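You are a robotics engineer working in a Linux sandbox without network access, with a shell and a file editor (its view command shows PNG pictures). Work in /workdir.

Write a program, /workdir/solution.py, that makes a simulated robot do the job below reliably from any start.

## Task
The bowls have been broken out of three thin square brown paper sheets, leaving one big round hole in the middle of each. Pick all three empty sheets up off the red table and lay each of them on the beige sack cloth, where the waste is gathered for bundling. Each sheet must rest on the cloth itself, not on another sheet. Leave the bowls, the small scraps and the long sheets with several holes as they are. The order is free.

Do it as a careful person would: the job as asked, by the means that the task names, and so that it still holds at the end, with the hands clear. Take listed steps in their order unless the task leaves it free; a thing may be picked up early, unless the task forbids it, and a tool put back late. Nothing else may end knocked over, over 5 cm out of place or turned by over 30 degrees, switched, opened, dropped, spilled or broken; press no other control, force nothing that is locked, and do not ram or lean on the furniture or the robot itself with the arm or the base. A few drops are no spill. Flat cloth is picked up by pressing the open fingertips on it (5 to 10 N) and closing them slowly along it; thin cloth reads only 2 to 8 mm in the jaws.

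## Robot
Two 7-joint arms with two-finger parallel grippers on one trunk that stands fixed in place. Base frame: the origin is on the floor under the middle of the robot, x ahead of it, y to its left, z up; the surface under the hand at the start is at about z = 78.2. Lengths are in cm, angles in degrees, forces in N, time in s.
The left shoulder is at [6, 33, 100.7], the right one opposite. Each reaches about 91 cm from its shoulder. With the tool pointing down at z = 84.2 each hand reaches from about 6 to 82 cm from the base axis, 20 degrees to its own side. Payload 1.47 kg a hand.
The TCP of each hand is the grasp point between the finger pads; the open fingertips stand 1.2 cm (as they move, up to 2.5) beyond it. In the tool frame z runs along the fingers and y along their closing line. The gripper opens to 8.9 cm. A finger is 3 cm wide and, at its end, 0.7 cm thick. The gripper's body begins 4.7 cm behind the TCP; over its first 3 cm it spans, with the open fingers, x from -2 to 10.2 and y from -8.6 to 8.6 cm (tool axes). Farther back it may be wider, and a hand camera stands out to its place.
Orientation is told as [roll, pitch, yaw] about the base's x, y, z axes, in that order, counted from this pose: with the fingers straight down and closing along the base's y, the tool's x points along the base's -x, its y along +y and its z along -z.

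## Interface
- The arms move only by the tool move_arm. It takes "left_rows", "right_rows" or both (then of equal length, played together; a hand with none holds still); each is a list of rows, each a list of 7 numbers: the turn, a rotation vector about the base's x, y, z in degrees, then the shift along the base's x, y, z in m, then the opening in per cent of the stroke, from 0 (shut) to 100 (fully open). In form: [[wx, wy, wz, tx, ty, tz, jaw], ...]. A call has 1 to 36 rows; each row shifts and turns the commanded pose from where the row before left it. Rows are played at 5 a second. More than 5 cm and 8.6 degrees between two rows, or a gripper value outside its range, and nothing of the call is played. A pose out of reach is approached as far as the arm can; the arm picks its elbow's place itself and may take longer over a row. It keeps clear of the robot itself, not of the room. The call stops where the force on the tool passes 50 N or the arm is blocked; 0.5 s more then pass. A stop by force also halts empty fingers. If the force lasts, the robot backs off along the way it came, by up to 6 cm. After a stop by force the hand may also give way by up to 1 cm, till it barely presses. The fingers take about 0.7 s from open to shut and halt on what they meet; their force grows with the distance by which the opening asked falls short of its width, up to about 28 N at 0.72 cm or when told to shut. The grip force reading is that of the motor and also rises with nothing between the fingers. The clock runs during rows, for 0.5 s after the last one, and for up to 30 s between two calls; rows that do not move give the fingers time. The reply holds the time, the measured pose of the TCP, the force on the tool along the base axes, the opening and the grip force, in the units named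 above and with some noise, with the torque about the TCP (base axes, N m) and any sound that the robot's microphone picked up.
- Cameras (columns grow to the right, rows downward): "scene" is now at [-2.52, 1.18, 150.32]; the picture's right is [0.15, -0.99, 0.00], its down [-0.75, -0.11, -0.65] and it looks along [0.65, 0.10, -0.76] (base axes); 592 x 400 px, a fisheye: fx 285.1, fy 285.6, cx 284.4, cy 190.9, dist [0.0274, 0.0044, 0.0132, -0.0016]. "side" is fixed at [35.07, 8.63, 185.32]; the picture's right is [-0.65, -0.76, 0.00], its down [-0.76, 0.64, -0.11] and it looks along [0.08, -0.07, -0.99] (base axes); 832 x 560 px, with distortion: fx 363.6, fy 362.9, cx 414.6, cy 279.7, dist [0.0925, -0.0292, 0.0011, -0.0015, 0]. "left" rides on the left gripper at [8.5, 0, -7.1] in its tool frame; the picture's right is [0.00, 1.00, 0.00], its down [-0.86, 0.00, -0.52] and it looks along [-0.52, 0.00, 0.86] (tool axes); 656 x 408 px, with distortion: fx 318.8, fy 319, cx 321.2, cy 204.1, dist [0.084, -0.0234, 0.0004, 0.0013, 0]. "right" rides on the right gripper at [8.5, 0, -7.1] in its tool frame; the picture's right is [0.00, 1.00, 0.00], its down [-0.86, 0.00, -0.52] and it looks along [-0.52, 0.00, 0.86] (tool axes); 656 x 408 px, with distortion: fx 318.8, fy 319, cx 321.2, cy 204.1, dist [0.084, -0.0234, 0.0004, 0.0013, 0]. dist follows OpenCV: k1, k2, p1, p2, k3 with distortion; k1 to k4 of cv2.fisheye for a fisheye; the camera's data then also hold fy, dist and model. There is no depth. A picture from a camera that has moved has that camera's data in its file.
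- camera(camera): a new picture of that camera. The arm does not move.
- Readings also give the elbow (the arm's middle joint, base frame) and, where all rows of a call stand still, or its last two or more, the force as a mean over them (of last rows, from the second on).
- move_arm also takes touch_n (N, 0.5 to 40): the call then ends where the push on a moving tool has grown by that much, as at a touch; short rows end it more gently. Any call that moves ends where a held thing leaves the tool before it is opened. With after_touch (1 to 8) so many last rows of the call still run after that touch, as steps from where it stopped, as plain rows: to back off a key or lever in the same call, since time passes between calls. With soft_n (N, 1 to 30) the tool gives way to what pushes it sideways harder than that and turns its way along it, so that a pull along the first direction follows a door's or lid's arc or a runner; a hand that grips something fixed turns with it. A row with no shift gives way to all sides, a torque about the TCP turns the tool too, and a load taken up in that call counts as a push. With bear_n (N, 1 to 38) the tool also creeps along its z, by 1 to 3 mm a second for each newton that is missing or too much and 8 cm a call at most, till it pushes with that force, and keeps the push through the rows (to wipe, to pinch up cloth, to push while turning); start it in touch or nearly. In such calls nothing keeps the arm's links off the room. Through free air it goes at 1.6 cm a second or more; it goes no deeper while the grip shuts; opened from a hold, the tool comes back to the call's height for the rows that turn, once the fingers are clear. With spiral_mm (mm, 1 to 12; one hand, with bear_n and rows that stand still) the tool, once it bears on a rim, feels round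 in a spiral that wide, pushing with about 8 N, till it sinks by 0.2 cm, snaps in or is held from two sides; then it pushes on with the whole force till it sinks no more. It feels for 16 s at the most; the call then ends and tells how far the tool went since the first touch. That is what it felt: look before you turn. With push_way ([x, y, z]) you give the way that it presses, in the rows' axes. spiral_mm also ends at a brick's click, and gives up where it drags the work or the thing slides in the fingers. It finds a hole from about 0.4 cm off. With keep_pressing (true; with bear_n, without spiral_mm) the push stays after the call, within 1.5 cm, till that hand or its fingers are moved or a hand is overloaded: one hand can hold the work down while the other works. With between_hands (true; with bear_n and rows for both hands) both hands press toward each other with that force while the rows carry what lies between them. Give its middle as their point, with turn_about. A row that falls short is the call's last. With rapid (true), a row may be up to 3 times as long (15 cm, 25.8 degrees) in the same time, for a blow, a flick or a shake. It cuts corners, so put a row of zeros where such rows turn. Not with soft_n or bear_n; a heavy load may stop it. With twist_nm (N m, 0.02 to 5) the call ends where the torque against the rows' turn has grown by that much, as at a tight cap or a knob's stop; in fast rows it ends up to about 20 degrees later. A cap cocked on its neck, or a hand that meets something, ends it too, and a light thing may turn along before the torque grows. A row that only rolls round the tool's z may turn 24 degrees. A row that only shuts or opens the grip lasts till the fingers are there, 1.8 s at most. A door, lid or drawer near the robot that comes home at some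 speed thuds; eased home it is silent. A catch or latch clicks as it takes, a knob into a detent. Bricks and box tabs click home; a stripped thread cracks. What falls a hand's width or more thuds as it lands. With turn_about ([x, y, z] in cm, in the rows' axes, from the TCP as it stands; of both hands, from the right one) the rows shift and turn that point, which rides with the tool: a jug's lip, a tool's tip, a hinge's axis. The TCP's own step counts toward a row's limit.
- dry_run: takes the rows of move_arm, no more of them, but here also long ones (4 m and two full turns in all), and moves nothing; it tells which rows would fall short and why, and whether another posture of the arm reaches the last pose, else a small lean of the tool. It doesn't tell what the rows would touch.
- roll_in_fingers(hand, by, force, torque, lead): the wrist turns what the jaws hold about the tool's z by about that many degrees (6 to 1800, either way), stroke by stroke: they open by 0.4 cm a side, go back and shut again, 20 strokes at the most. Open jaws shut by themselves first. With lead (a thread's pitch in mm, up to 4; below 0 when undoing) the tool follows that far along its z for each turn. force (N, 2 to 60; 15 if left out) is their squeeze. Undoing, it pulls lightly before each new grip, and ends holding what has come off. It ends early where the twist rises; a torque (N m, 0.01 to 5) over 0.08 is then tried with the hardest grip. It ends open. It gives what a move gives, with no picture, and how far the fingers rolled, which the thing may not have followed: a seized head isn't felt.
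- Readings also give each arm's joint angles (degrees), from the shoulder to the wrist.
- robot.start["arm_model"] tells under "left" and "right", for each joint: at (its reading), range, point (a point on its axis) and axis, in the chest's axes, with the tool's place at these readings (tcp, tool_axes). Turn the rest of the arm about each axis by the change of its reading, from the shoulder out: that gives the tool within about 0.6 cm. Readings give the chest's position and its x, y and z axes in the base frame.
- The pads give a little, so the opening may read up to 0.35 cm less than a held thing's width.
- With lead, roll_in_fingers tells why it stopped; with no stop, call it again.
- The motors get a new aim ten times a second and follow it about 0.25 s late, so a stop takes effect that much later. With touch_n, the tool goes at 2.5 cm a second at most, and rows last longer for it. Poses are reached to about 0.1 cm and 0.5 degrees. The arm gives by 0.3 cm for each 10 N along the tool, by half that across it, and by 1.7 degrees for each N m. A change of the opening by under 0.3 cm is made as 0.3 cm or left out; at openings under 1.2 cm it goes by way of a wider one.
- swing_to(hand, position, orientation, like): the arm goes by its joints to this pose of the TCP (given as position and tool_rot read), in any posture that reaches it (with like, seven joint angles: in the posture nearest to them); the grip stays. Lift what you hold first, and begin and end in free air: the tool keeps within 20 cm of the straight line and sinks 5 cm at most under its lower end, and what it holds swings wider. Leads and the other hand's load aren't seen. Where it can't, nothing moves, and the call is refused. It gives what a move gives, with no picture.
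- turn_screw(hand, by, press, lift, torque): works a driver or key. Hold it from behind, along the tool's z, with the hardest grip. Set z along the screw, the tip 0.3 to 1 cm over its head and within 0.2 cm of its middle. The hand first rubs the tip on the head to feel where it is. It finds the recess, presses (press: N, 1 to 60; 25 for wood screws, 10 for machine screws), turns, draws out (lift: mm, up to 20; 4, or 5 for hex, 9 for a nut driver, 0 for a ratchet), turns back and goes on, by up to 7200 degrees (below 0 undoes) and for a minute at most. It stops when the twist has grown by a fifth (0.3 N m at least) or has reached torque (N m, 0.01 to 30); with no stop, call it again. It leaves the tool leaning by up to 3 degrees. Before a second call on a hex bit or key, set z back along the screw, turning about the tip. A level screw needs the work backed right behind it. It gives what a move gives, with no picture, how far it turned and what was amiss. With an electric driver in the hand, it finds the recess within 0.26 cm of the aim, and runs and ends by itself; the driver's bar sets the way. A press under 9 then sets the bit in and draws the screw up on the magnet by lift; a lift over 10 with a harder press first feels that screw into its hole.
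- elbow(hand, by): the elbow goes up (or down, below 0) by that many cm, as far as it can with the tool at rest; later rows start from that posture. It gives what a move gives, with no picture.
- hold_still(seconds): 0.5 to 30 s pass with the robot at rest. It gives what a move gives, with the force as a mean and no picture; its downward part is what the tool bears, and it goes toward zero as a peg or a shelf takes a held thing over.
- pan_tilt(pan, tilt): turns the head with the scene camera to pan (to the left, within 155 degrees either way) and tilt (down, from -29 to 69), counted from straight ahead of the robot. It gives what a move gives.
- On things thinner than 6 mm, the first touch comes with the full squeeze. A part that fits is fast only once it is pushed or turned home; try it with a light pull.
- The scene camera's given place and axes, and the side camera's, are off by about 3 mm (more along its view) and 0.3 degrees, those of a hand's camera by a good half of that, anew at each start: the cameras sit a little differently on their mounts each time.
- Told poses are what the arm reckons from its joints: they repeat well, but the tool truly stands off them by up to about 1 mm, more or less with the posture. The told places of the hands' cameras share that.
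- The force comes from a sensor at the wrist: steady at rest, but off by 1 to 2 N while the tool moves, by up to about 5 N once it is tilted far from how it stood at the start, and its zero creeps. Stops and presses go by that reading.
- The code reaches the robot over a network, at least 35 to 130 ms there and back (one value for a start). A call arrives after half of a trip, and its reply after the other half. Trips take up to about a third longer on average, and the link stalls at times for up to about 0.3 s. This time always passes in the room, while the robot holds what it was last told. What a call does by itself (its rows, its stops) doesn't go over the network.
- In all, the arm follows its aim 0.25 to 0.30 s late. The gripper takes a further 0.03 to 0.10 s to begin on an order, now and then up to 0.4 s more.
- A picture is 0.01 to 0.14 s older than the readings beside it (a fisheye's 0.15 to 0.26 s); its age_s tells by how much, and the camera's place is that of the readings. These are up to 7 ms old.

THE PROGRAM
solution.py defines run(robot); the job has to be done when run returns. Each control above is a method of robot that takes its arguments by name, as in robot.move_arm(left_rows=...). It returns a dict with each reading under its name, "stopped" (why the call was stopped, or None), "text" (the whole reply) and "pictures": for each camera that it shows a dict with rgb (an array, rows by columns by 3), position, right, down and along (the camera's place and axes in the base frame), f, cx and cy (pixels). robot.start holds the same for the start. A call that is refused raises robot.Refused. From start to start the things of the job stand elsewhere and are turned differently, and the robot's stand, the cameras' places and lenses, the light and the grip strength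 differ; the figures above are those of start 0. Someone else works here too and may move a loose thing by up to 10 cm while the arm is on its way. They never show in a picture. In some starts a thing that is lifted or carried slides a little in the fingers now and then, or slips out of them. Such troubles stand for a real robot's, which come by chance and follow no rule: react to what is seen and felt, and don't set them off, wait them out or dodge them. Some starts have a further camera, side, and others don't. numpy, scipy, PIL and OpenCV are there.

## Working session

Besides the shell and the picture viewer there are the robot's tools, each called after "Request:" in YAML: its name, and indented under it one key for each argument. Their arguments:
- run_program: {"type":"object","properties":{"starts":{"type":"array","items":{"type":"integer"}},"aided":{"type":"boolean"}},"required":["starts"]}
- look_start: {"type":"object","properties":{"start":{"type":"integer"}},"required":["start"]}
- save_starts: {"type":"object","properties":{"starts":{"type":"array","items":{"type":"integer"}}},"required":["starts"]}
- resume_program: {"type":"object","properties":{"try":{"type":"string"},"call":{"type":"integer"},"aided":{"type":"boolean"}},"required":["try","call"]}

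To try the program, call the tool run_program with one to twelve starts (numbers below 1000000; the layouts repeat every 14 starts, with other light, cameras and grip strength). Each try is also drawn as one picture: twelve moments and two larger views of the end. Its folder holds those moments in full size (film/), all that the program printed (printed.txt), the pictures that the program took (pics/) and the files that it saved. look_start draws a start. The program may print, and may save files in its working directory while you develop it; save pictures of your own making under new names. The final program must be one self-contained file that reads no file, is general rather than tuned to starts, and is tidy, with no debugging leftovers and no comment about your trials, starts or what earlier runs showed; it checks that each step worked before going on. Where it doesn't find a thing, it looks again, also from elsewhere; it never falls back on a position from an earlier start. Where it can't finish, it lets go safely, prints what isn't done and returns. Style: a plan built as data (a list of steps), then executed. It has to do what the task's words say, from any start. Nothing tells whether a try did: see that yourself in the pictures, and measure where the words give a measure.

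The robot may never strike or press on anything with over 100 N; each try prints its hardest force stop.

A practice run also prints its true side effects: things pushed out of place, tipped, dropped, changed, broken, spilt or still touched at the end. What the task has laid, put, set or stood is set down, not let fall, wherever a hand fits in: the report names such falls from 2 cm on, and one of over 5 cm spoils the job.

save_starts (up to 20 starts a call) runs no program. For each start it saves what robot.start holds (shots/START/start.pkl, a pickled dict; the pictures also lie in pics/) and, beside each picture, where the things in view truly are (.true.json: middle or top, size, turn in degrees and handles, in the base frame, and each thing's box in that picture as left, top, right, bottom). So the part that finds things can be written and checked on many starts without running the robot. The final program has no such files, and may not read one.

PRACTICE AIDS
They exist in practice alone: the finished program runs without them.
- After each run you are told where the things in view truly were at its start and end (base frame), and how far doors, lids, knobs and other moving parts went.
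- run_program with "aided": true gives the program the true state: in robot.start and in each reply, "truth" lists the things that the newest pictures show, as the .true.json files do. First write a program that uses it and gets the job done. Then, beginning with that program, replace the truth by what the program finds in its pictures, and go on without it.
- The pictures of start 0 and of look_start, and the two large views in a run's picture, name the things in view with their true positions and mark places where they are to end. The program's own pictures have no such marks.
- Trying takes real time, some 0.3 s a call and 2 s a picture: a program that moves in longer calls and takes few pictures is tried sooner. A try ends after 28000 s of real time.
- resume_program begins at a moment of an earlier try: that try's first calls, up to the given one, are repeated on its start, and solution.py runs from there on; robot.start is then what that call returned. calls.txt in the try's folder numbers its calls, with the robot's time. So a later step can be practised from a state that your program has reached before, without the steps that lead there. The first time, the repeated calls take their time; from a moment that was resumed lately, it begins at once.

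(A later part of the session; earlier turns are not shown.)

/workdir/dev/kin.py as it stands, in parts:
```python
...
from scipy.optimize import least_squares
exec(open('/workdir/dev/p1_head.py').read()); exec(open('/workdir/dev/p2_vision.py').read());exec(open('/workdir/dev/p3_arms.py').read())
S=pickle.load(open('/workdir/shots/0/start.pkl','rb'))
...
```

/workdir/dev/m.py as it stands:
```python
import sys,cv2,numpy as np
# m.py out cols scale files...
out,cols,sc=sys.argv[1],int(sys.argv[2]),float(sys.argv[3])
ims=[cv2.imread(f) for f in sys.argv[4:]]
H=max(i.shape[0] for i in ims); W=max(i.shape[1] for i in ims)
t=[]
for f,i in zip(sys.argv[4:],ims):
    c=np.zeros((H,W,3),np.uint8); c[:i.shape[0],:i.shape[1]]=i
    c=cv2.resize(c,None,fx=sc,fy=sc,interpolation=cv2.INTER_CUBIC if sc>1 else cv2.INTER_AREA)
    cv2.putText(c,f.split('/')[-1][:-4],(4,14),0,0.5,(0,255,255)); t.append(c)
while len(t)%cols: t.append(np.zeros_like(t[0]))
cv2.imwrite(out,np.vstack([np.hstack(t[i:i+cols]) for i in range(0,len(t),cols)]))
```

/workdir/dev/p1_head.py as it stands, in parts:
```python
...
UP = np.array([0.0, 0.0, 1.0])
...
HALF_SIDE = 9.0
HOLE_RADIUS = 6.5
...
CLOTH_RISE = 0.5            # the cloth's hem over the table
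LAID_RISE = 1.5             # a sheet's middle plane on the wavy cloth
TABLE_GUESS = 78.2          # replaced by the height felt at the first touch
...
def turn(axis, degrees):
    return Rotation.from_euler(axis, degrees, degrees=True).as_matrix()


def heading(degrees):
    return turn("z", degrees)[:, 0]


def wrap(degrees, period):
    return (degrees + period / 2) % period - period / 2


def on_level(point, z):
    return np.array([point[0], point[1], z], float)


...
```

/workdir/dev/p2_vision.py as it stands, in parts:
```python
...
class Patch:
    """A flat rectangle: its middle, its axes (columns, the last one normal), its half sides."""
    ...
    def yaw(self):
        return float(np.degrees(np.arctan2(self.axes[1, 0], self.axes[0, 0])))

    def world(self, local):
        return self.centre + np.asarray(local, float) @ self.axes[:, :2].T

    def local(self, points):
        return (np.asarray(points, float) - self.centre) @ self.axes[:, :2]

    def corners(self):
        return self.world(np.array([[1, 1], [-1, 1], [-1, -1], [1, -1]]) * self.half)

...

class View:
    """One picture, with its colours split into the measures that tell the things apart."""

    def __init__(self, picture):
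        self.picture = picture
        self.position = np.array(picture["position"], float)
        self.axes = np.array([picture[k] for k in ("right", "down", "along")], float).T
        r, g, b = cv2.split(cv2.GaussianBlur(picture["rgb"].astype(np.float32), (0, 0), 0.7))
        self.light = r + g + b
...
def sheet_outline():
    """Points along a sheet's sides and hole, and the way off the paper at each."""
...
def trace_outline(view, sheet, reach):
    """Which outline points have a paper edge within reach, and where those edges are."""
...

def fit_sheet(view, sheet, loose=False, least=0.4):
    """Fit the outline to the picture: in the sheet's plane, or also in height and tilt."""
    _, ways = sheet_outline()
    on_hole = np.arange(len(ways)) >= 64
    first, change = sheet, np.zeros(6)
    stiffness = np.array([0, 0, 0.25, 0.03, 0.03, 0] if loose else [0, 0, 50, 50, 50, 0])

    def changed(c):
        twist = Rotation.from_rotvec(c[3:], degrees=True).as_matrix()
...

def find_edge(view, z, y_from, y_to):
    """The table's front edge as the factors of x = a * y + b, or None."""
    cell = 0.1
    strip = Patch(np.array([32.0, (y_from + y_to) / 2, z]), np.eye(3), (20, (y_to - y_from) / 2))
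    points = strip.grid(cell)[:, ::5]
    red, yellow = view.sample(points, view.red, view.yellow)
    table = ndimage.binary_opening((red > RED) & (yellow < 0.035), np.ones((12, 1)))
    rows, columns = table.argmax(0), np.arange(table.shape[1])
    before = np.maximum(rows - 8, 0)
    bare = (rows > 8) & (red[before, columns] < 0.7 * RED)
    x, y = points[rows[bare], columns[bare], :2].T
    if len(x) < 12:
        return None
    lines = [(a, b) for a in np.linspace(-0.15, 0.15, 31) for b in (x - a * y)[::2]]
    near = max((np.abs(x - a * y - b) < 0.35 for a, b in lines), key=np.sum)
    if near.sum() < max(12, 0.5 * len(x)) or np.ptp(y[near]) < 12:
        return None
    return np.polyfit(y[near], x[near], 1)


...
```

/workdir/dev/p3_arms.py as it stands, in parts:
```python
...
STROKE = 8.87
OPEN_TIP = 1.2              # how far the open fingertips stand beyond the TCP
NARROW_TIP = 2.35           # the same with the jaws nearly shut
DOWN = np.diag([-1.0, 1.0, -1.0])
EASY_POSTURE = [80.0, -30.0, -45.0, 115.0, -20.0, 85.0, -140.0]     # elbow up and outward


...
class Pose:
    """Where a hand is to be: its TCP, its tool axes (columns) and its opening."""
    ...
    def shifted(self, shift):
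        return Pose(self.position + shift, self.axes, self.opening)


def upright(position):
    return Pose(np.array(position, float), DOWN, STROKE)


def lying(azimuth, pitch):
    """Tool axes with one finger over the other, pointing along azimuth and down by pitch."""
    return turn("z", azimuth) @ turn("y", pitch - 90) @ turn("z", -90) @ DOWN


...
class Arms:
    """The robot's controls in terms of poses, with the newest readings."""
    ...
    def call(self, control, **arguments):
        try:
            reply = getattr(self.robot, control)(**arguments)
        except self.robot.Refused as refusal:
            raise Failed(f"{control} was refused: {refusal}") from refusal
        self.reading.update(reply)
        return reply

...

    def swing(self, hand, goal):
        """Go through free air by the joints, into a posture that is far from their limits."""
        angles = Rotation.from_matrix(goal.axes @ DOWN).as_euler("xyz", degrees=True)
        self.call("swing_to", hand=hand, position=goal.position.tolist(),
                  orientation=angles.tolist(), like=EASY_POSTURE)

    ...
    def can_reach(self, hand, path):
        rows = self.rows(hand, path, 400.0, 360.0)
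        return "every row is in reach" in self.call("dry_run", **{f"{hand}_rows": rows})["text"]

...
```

```bash
cd /workdir/dev; cat cam.py | head -40; python3 m.py v.png 2 1 ../runs/009_start0/pics/054_right.png ../runs/009_start0/pics/052_scene.png
```

```text
import numpy as np, cv2, pickle, json
def project(p, pts):
    d=np.asarray(pts,float)-np.asarray(p['position'],float)
    x=d@np.asarray(p['right']); y=d@np.asarray(p['down']); z=d@np.asarray(p['along'])
    k=np.asarray(p.get('dist',[0]*5),float)
    if p.get('model')=='fisheye':
        r=np.hypot(x,y); t=np.arctan2(r,z); t2=t*t
        td=t*(1+t2*(k[0]+t2*(k[1]+t2*(k[2]+t2*k[3]))))
        s=td/np.maximum(r,1e-9); u,v=x*s,y*s; ok=t<1.25
    else:
        zz=np.maximum(z,1e-6); a,b=x/zz,y/zz; r2=a*a+b*b
        ok=(z>0.5)&(r2<2.2); r2=np.minimum(r2,2.2)
        g=1+r2*(k[0]+r2*(k[1]+r2*k[4]))
        u=a*g+2*k[2]*a*b+k[3]*(r2+2*a*a); v=b*g+k[2]*(r2+2*b*b)+2*k[3]*a*b
    U=p['f']*u+p['cx']; V=p.get('fy',p['f'])*v+p['cy']
    return np.where(ok,U,-1e4),np.where(ok,V,-1e4)
def ray(p,u,v):
    K=np.array([[p['f'],0,p['cx']],[0,p['fy'],p['cy']],[0,0,1.]])
    pt=np.array([[[u,v]]],float)
    if p['model']=='fisheye': a=cv2.fisheye.undistortPoints(pt,K,np.array(p['dist'],float))[0,0]
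    else: a=cv2.undistortPoints(pt,K,np.array(p['dist'],float))[0,0]
    d=a[0]*np.array(p['right'])+a[1]*np.array(p['down'])+np.array(p['along'])
    return np.array(p['position']),d/np.linalg.norm(d)
def onz(p,u,v,z):
    o,d=ray(p,u,v); return o+d*(z-o[2])/d[2]
def tri(obs):
    A=np.zeros((3,3));b=np.zeros(3)
    for p,u,v in obs:
        o,d=ray(p,u,v); M=np.eye(3)-np.outer(d,d); A+=M;b+=M@o
    return np.linalg.solve(A,b)
def top(p,z=78.2,x0=0,x1=120,y0=-85,y1=65,res=0.15,grid=True):
    xs=np.arange(x1,x0,-res); ys=np.arange(y1,y0,-res)
    X,Y=np.meshgrid(xs,ys,indexing='ij')
    U,V=project(p,np.stack([X,Y,np.full_like(X,z)],-1))
    im=cv2.remap(p['rgb'],U.astype(np.float32),V.astype(np.float32),cv2.INTER_CUBIC)
    im=im[:,:,::-1].copy()
    if grid:
        for x in range(int(np.ceil(x0/10))*10,int(x1),10):
            r=int((x1-x)/res); cv2.line(im,(0,r),(15,r),(0,255,255),1); cv2.putText(im,str(x),(16,r+4),0,0.4,(0,255,255))
            for y in range(int(np.ceil(y0/10))*10,int(y1),10):
```

View /workdir/dev/v.png

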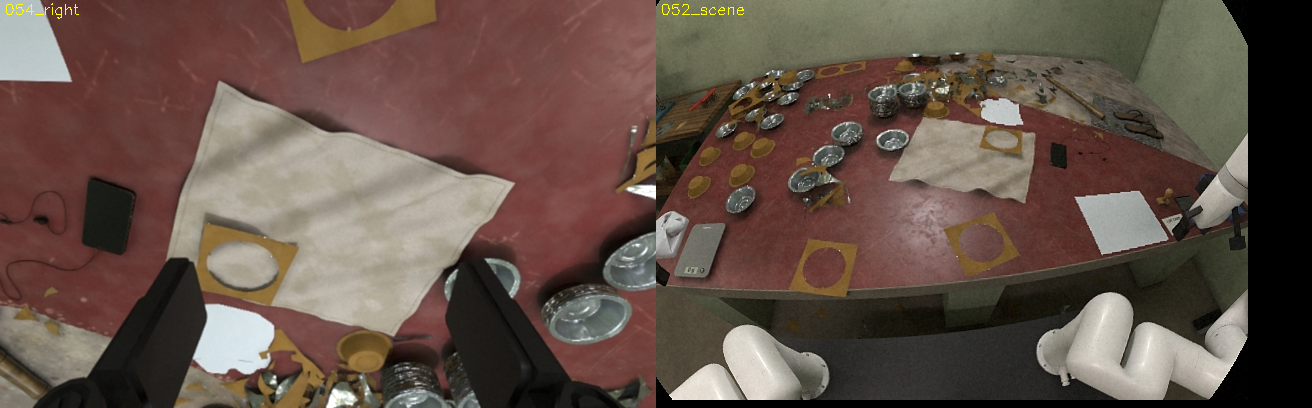

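```bash
cd /workdir/dev; cp p4_job.py p4_old.py; python3 - <<'E'
p=open('p3_arms.py').read()
p=p.replace('''OPEN_TIP = 1.2              # how far the open fingertips stand beyond the TCP
NARROW_TIP = 2.35           # the same with the jaws nearly shut
''','''TIP = 2.42                  # how far the fingertips stand beyond the TCP, shut or nearly so
''')
p=p.replace('''EASY_POSTURE = [80.0, -30.0, -45.0, 115.0, -20.0, 85.0, -140.0]     # elbow up and outward
''','''UPRIGHT_POSTURE = [80.0, -30.0, -45.0, 115.0, -20.0, 85.0, -140.0]
LYING_POSTURE = [60.0, 15.0, 30.0, 140.0, -90.0, 70.0, 65.0]
''')
p=p.replace('''def upright(position):
    return Pose(np.array(position, float), DOWN, STROKE)
''','''def upright(position, yaw=0.0, opening=STROKE):
    return Pose(np.array(position, float), turn("z", yaw) @ DOWN, opening)


def watching(position, target):
    """A pose in which the hand's camera sees the target clear of the fingers."""
    way = target - position
    lean = np.degrees(np.arctan2(np.hypot(way[0], way[1]), -way[2])) - 20.0
    return Pose(position, turn("z", bearing(way)) @ turn("y", -lean) @ DOWN, STROKE)
''')
p=p.replace('''    def swing(self, hand, goal):
        """Go through free air by the joints, into a posture that is far from their limits."""''','''    def swing(self, hand, goal, posture):
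        """Go through free air by the joints, ending near a posture far from their limits."""''').replace("like=EASY_POSTURE","like=posture")
open('p3_arms.py','w').write(p)
p=open('p1_head.py').read()
p=p.replace('''def wrap(''','''def bearing(way):
    return float(np.degrees(np.arctan2(way[1], way[0])))


def wrap(''').replace("LAID_RISE = 1.5 ","LAID_RISE = 1.8 ")
open('p1_head.py','w').write(p)
p=open('p2_vision.py').read()
p=p.replace("return float(np.degrees(np.arctan2(self.axes[1, 0], self.axes[0, 0])))","return bearing(self.axes[:, 0])")
a=p.index('def fit_sheet'); b=p.index('def find_edge')
p=p[:a]+'''def fit_sheet(view, sheet, least=0.4):
    """Shift and turn a sheet in its plane until its outline fits the picture, or None."""
    _, ways = sheet_outline()
    on_hole = np.arange(len(ways)) >= 64

    def changed(change):
        return Patch(sheet.world(change[:2]), sheet.axes @ turn("z", change[2]))

    def misses(change):
        hits = changed(change).local(edges)
        return np.where(on_hole[found], np.linalg.norm(hits, axis=1) - HOLE_RADIUS,
                        (hits * ways[found]).sum(1) - HALF_SIDE)

    best = np.zeros(3)
    for reach in (1.4, 1.1, 0.9):
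        found, edges = trace_outline(view, changed(best), reach)
        if found.mean() < least * 0.6:
            return None
        best = least_squares(misses, best, loss="soft_l1", f_scale=0.25).x
    return changed(best) if (np.abs(misses(best)) < 0.5).sum() >= least * len(ways) else None


'''+p[b:]
open('p2_vision.py','w').write(p)
E
cat > p4_plan.py <<'E'


# ---------------------------------------------------------------------------- planning

HOLD_BACK = 3.3             # a sheet at the edge has its middle this far inside it
SPOTS = np.arange(0.0, 18.1, 2.0)       # where along the edge the right hand can take it
TOW_LAG = 5.3               # a towed sheet's middle trails the shut fingers by this
BITE = 3.2                  # how far the fingers reach over the sheet
ENTRY_PITCH, CARRY_PITCH, LAY_PITCH, LEAVE_PITCH = 30.0, 15.0, 20.0, 36.0
ENTRY_OPENING = 4.0
WANTED_GAP, WANTED_MARGIN = 3.0, 1.0


@dataclass
class Hold:
    """How a sheet lies in the right hand: its middle from the TCP, and its turn."""
    ahead: float
    left: float
    yaw: float

    def sheet(self, tool):
        plane = tool.axes[:, [2, 0, 1]]
        return Patch(tool.position + plane @ [self.ahead, self.left, 0],
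                     plane @ turn("z", self.yaw))

    def rim(self):
        """How far short of the sheet's middle the fingers' line meets its outline."""
        inward = [heading(self.yaw + k) for k in (-90, 0, 90)]
        return min((HALF_SIDE - self.left * n[1]) / n[0] for n in inward if n[0] > 0.01)

    def tool(self, flat, height, slope, pitch=None, opening=0.0):
        """The hand's pose for a sheet that would lie like the flat patch if let down.

        Its far side is at the given height, and it rises from there by slope. Open jaws may
        be steeper than that, by pitch; the near side then lies on the lower finger.
        """
        tilted = turn("z", flat.yaw) @ turn("y", slope)
        middle = on_level(flat.centre, height) + HALF_SIDE * (heading(flat.yaw) - tilted[:, 0])
        plane = tilted @ turn("z", -self.yaw)
        contact = middle - plane @ [self.rim(), self.left, 0]
        axes = plane @ lying(0.0 if pitch is None else pitch - slope)
        return Pose(contact + axes @ [0, opening / 2, self.rim() - self.ahead], axes, opening)


def slack(pitch, slope):
    """The opening at which a sheet lies loosely between fingers that are steeper than it."""
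    return BITE * np.sin(np.radians(pitch - slope)) + 1.2


def grips(sheet, edge):
    """The ways to take a sheet that hangs over the edge, best first: (sheet, hold)."""
    options = []
    for azimuth in np.arange(-20.0, 46.0, 5.0):
        flat = level(sheet.centre, azimuth + wrap(sheet.yaw - azimuth, 90))
        frame = level(sheet.centre, azimuth)
        for left in np.arange(-4.0, 4.1, 1.0):
            hold = Hold(0.0, left, flat.yaw - azimuth)
            depth = hold.rim() - BITE
            hold.ahead = depth + TIP
            tips = frame.world([[-depth, -left - 1.5], [-depth, -left + 1.5]])
            to_table = (np.polyval(edge, tips[:, 1]) - tips[:, 0]).min()
            into_palm = -frame.local(flat.corners())[:, 0].min() - hold.ahead
            if to_table > 1.0 and into_palm < 3.5 and abs(hold.yaw) <= 35:
                cost = abs(left) + 0.15 * abs(hold.yaw) + 0.03 * abs(azimuth - 10)
                options.append((cost, flat, hold))
    return [option[1:] for option in sorted(options, key=lambda option: option[0])]


def grip_path(sheet, hold):
    """The hand's poses over the overhang, before it, round it, and on the way up with it."""
    z = sheet.centre[2]
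    entry = hold.tool(sheet, z - 0.85, 0.0, ENTRY_PITCH, ENTRY_OPENING)
    before = entry.shifted(-4.5 * entry.axes[:, 2])
    lift = []
    for share in (0.0, 0.35, 0.7, 1.0):
        slope, pitch = share * CARRY_PITCH, ENTRY_PITCH + share * (CARRY_PITCH - ENTRY_PITCH)
        lift.append(hold.tool(sheet, z + 0.3, slope, pitch, slack(pitch, slope)))
    return [before.shifted(5 * UP), before, entry, *lift]
E
python3 - <<'E'
p=open('/workdir/dev/p3_arms.py').read()
p=p.replace('''def lying(azimuth, pitch):
    """Tool axes with one finger over the other, pointing along azimuth and down by pitch."""
    return turn("z", azimuth) @ turn("y", pitch - 90) @ turn("z", -90) @ DOWN''','''def lying(pitch):
    """Tool axes with one finger over the other, pointing along x and down by pitch."""
    return turn("y", pitch - 90) @ turn("z", -90) @ DOWN''')
open('/workdir/dev/p3_arms.py','w').write(p)
p=open('/workdir/dev/p2_vision.py').read()
p=p.replace('''class View:''','''def level(centre, yaw=0.0, half=(HALF_SIDE, HALF_SIDE)):
    return Patch(np.array(centre, float), turn("z", yaw), half)


class View:''')
open('/workdir/dev/p2_vision.py','w').write(p)
E
cat > e7.py <<'E'

def run(robot):
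    A=Arms(robot)
    A.swing('left',upright([18,60,108]),UPRIGHT_POSTURE)
    A.swing('right',Pose(np.array([30,6,97.]),turn('z',10)@lying(30),4),LYING_POSTURE)
    print(A.reading['right_joint angles'])
    why={}
    for y in range(-12,25,4):
        line=f'{y:3d} '
        for az in range(-20,61,10):
            sh=level([27.5,y,78.45],az); hold=Hold(8.2,0,0)
            path=grip_path(sh,hold)
            rows=A.rows('right',[path[0].shifted(np.array([8,0,8])),*path[:3],path[-1],hold.tool(level([45,y/2,78],0),82.4,15)],400,360)
            t=A.call('dry_run',right_rows=rows)['text']
            if 'every row is in reach' in t: line+='  . '
            else:
                import re
                k=re.sub(r'[-0-9.]+','#',t)[:200]; why.setdefault(k,(len(why),t))
                m=re.search(r'[rR]ows? (\d+)',t)
                line+=f' {chr(97+why[k][0])}{m.group(1) if m else "?"} '
        print(line)
    for k,(i,t) in why.items(): print(chr(97+i),t[:330].replace('\n',' '))
E
cat p1_head.py p2_vision.py p3_arms.py p4_plan.py e7.py > ../solution.py; python3 -c "
exec(open('/workdir/solution.py').read()); print(lying(30).round(2))
h=Hold(9,1,20); t=h.tool(level([30,5,78.4],35),79,15); s=h.sheet(t); print(s.corners().round(2), s.yaw)
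for y in range(-45,45,15): print(y,[(round(f.yaw-h.yaw),h.left,round(h.yaw),round(h.ahead,1)) for f,h in grips(level([27.5,6,78.4],y),np.array([0,24.2]))[:4]])"
```

```text
[[-0.    0.5   0.87]
 [ 1.    0.    0.  ]
 [-0.    0.87 -0.5 ]]
[[32.21 17.53 79.  ]
 [17.97  7.56 83.66]
 [28.29 -7.18 83.66]
 [42.53  2.79 79.  ]] 34.99999999999999
-45 [(30, np.float64(0.0), 15, np.float64(8.5)), (45, np.float64(-2.0), 0, np.float64(8.2)), (35, np.float64(-1.0), 10, np.float64(8.5)), (25, np.float64(0.0), 20, np.float64(8.8))]
-30 [(-20, np.float64(0.0), -10, np.float64(8.4)), (-15, np.float64(0.0), -15, np.float64(8.5)), (-20, np.float64(-1.0), -10, np.float64(8.2)), (-20, np.float64(1.0), -10, np.float64(8.5))]
-15 [(-15, np.float64(0.0), 0, np.float64(8.2)), (-10, np.float64(0.0), -5, np.float64(8.3)), (-20, np.float64(0.0), 5, np.float64(8.3)), (-15, np.float64(-1.0), 0, np.float64(8.2))]
0 [(0, np.float64(0.0), 0, np.float64(8.2)), (5, np.float64(0.0), -5, np.float64(8.3)), (-5, np.float64(0.0), 5, np.float64(8.3)), (0, np.float64(-1.0), 0, np.float64(8.2))]
15 [(15, np.float64(0.0), 0, np.float64(8.2)), (10, np.float64(0.0), 5, np.float64(8.3)), (20, np.float64(0.0), -5, np.float64(8.3)), (15, np.float64(-1.0), 0, np.float64(8.2))]
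30 [(25, np.float64(0.0), 5, np.float64(8.3)), (30, np.float64(-1.0), 0, np.float64(8.2)), (20, np.float64(0.0), 10, np.float64(8.4)), (25, np.float64(-1.0), 5, np.float64(8.3))]
```

Request:
run_program:
  starts: [1]
  aided: true

```text
start 1: the program ran to its end; ended at 11 s after 92 calls; force stops 0; side effects: none; picture: runs/012_start1/film.png
truly, at the start (base frame, cm): pressed paper sheet middle [33.8, 31.7, 78.5], turned 104.0 degrees; sack cloth middle [75.7, -25.9, 79.0], its own corners [[64.3, 5.0, 78.3], [49.2, -39.8, 78.5], [86.3, -57.5, 79.4], [102.5, -9.9, 78.8]], 94% lying open; pressed paper sheet middle [33.0, 2.6, 78.4], turned -79.0 degrees; pressed paper sheet middle [35.4, -47.0, 78.5], turned -60.0 degrees; paper offcut middle [56.3, 21.8, 78.7], turned -89.0 degrees; paper offcut middle [59.6, 19.4, 78.5], turned -86.0 degrees; paper offcut middle [60.1, 23.7, 78.7], turned -90.0 degrees; long paper trimming middle [58.6, 26.0, 79.2], its own corners [[51.8, 31.6, 79.0], [55.0, 27.0, 79.6], [66.0, 21.0, 78.5], [52.9, 32.5, 78.9]], 100% lying open; paper offcut middle [55.2, 27.3, 78.5], turned -90.0 degrees; paper offcut middle [58.4, 27.4, 78.9], turned -89.0 degrees; paper offcut middle [57.4, 28.0, 78.7], turned -90.0 degrees; paper offcut middle [65.4, 26.3, 80.6], turned -90.0 degrees; paper offcut middle [57.0, 31.6, 80.9], turned -99.0 degrees; paper offcut middle [56.6, 32.9, 78.4], turned -90.0 degrees; long paper trimming middle [69.6, 32.7, 81.6], its own corners [[68.2, 39.4, 80.7], [65.4, 28.7, 81.7], [71.2, 27.4, 82.0], [70.9, 36.2, 81.4]], 100% lying open; foil paper bowl middle [65.9, 36.2, 79.9], turned -60.0 degrees
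truly, at the end (base frame, cm): pressed paper sheet middle [33.8, 31.7, 78.5], turned 104.0 degrees; sack cloth middle [75.7, -25.9, 79.0], its own corners [[64.3, 5.0, 78.3], [49.2, -39.8, 78.5], [86.3, -57.5, 79.4], [102.5, -9.9, 78.8]], 94% lying open; pressed paper sheet middle [33.0, 2.6, 78.4], turned -79.0 degrees; pressed paper sheet middle [35.4, -47.0, 78.5], turned -60.0 degrees; kitchen scale tare button middle [29.4, 68.5, 80.1], slid to -0.0 (shut 0.0, open 0.2); paper offcut middle [56.3, 21.8, 78.7], turned -89.0 degrees; paper offcut middle [59.6, 19.4, 78.5], turned -86.0 degrees; kitchen scale middle [38.0, 74.0, 79.1], turned -90.0 degrees; paper offcut middle [55.2, 27.3, 78.5], turned -90.0 degrees; paper offcut middle [60.1, 23.7, 78.7], turned -90.0 degrees; long paper trimming middle [58.6, 26.0, 79.2], its own corners [[51.8, 31.6, 79.0], [55.0, 27.0, 79.6], [66.0, 21.0, 78.5], [52.9, 32.5, 78.9]], 100% lying open; paper offcut middle [57.4, 28.0, 78.7], turned -90.0 degrees; paper offcut middle [58.4, 27.4, 78.9], turned -89.0 degrees; paper offcut middle [57.0, 31.6, 80.9], turned -99.0 degrees; paper offcut middle [56.6, 32.9, 78.4], turned -90.0 degrees; paper offcut middle [65.4, 26.3, 80.6], turned -90.0 degrees
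truly, parts that move: kitchen scale tare button slides from 0 (shut) to 2 (open) mm: -0 at the start, -0 to -0 on the way, -0 at the end
[70.1, -10.9, 7.9, 143.5, -78.4, 53.7, 33.0]
-12   .   .   .  a1  b1  b1  c1  c1  d2 
 -8   .  e2   .   .  f1  b1  c1  c1  d2 
 -4   .  e2  e2   .   .  g1  d2  c1  d2 
  0   .   .  h2   .   .   .  e2  d2  d2 
  4   .   .  e2  e2   .   .   .   .  d2 
  8  i2   .   .  e2   .   .   .   .   . 
 12  j1   .   .   .   .   .   .   .   . 
 16  j1  i2   .   .   .   .   .   .   . 
 20  j1  j1  i2  k2   .   .   .   .   . 
 24  j1  j1  j1  i2  k2   .   .   .   . 
a right hand would fall short: row 1, 2 (row 1: joint 4 at its end (1 is at the shoulder); short by 1.6 cm and 0.0 degrees; another posture of the arm reaches the last pose)
b right hand would fall short: row 1, 2, 3, 4, 5, 6 (row 1: joint 4 at its end (1 is at the shoulder); short by 5.8 cm and 3.0 degrees; another posture of the arm reaches the last pose)
c right hand would fall short: row 1, 2, 3, 4, 5, 6 (row 1: the arm would meet the robot's body; short by 7.1 cm and 8.0 degrees; another posture of the arm reaches the last pose)
d right hand would fall short: row 2, 3, 4, 5, 6 (row 2: the arm would meet the robot's body; short by 5.1 cm and 0.0 degrees; another posture of the arm reaches the last pose)
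e right hand would fall short: row 2, 3 (row 2: the arm would meet the robot's body; short by 1.4 cm and 0.0 degrees; another posture of the arm reaches the last pose)
f right hand would fall short: row 1, 2, 3, 4, 5 (row 1: joint 4 at its end (1 is at the shoulder); short by 2.3 cm and 1.0 degrees; another posture of the arm reaches the last pose)
g right hand would fall short: row 1, 2, 3 (row 1: joint 4 at its end (1 is at the shoulder); short by 2.0 cm and 2.0 degrees; another posture of the arm reaches the last pose)
h right hand would fall short: row 2, 3, 5 (row 2: the arm would meet the robot's body; short by 2.6 cm and 0.0 degrees; another posture of the arm reaches the last pose)
i right hand would fall short: row 2, 3, 4, 5, 6 (row 2: the arm would meet the other arm; short by 8.6 cm and 0.0 degrees; another posture of the arm reaches the last pose)
j right hand would fall short: row 1, 2, 3, 4, 5, 6 (row 1: the arm would meet the other arm; short by 0.5 cm and 1.0 degrees; another posture of the arm reaches the last pose)
k right hand would fall short: row 2, 3, 4, 5 (row 2: the arm would meet the other arm; short by 4.4 cm and 0.0 degrees; another posture of the arm reaches the last pose)
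```

```bash
cd /workdir; cat runs/012_start1/printed.txt | head -24
```

```text
[70.1, -10.9, 7.9, 143.5, -78.4, 53.7, 33.0]
-12   .   .   .  a1  b1  b1  c1  c1  d2 
 -8   .  e2   .   .  f1  b1  c1  c1  d2 
 -4   .  e2  e2   .   .  g1  d2  c1  d2 
  0   .   .  h2   .   .   .  e2  d2  d2 
  4   .   .  e2  e2   .   .   .   .  d2 
  8  i2   .   .  e2   .   .   .   .   . 
 12  j1   .   .   .   .   .   .   .   . 
 16  j1  i2   .   .   .   .   .   .   . 
 20  j1  j1  i2  k2   .   .   .   .   . 
 24  j1  j1  j1  i2  k2   .   .   .   . 
a right hand would fall short: row 1, 2 (row 1: joint 4 at its end (1 is at the shoulder); short by 1.6 cm and 0.0 degrees; another posture of the arm reaches the last pose)
b right hand would fall short: row 1, 2, 3, 4, 5, 6 (row 1: joint 4 at its end (1 is at the shoulder); short by 5.8 cm and 3.0 degrees; another posture of the arm reaches the last pose)
c right hand would fall short: row 1, 2, 3, 4, 5, 6 (row 1: the arm would meet the robot's body; short by 7.1 cm and 8.0 degrees; another posture of the arm reaches the last pose)
d right hand would fall short: row 2, 3, 4, 5, 6 (row 2: the arm would meet the robot's body; short by 5.1 cm and 0.0 degrees; another posture of the arm reaches the last pose)
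e right hand would fall short: row 2, 3 (row 2: the arm would meet the robot's body; short by 1.4 cm and 0.0 degrees; another posture of the arm reaches the last pose)
f right hand would fall short: row 1, 2, 3, 4, 5 (row 1: joint 4 at its end (1 is at the shoulder); short by 2.3 cm and 1.0 degrees; another posture of the arm reaches the last pose)
g right hand would fall short: row 1, 2, 3 (row 1: joint 4 at its end (1 is at the shoulder); short by 2.0 cm and 2.0 degrees; another posture of the arm reaches the last pose)
h right hand would fall short: row 2, 3, 5 (row 2: the arm would meet the robot's body; short by 2.6 cm and 0.0 degrees; another posture of the arm reaches the last pose)
i right hand would fall short: row 2, 3, 4, 5, 6 (row 2: the arm would meet the other arm; short by 8.6 cm and 0.0 degrees; another posture of the arm reaches the last pose)
j right hand would fall short: row 1, 2, 3, 4, 5, 6 (row 1: the arm would meet the other arm; short by 0.5 cm and 1.0 degrees; another posture of the arm reaches the last pose)
k right hand would fall short: row 2, 3, 4, 5 (row 2: the arm would meet the other arm; short by 4.4 cm and 0.0 degrees; another posture of the arm reaches the last pose)
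```

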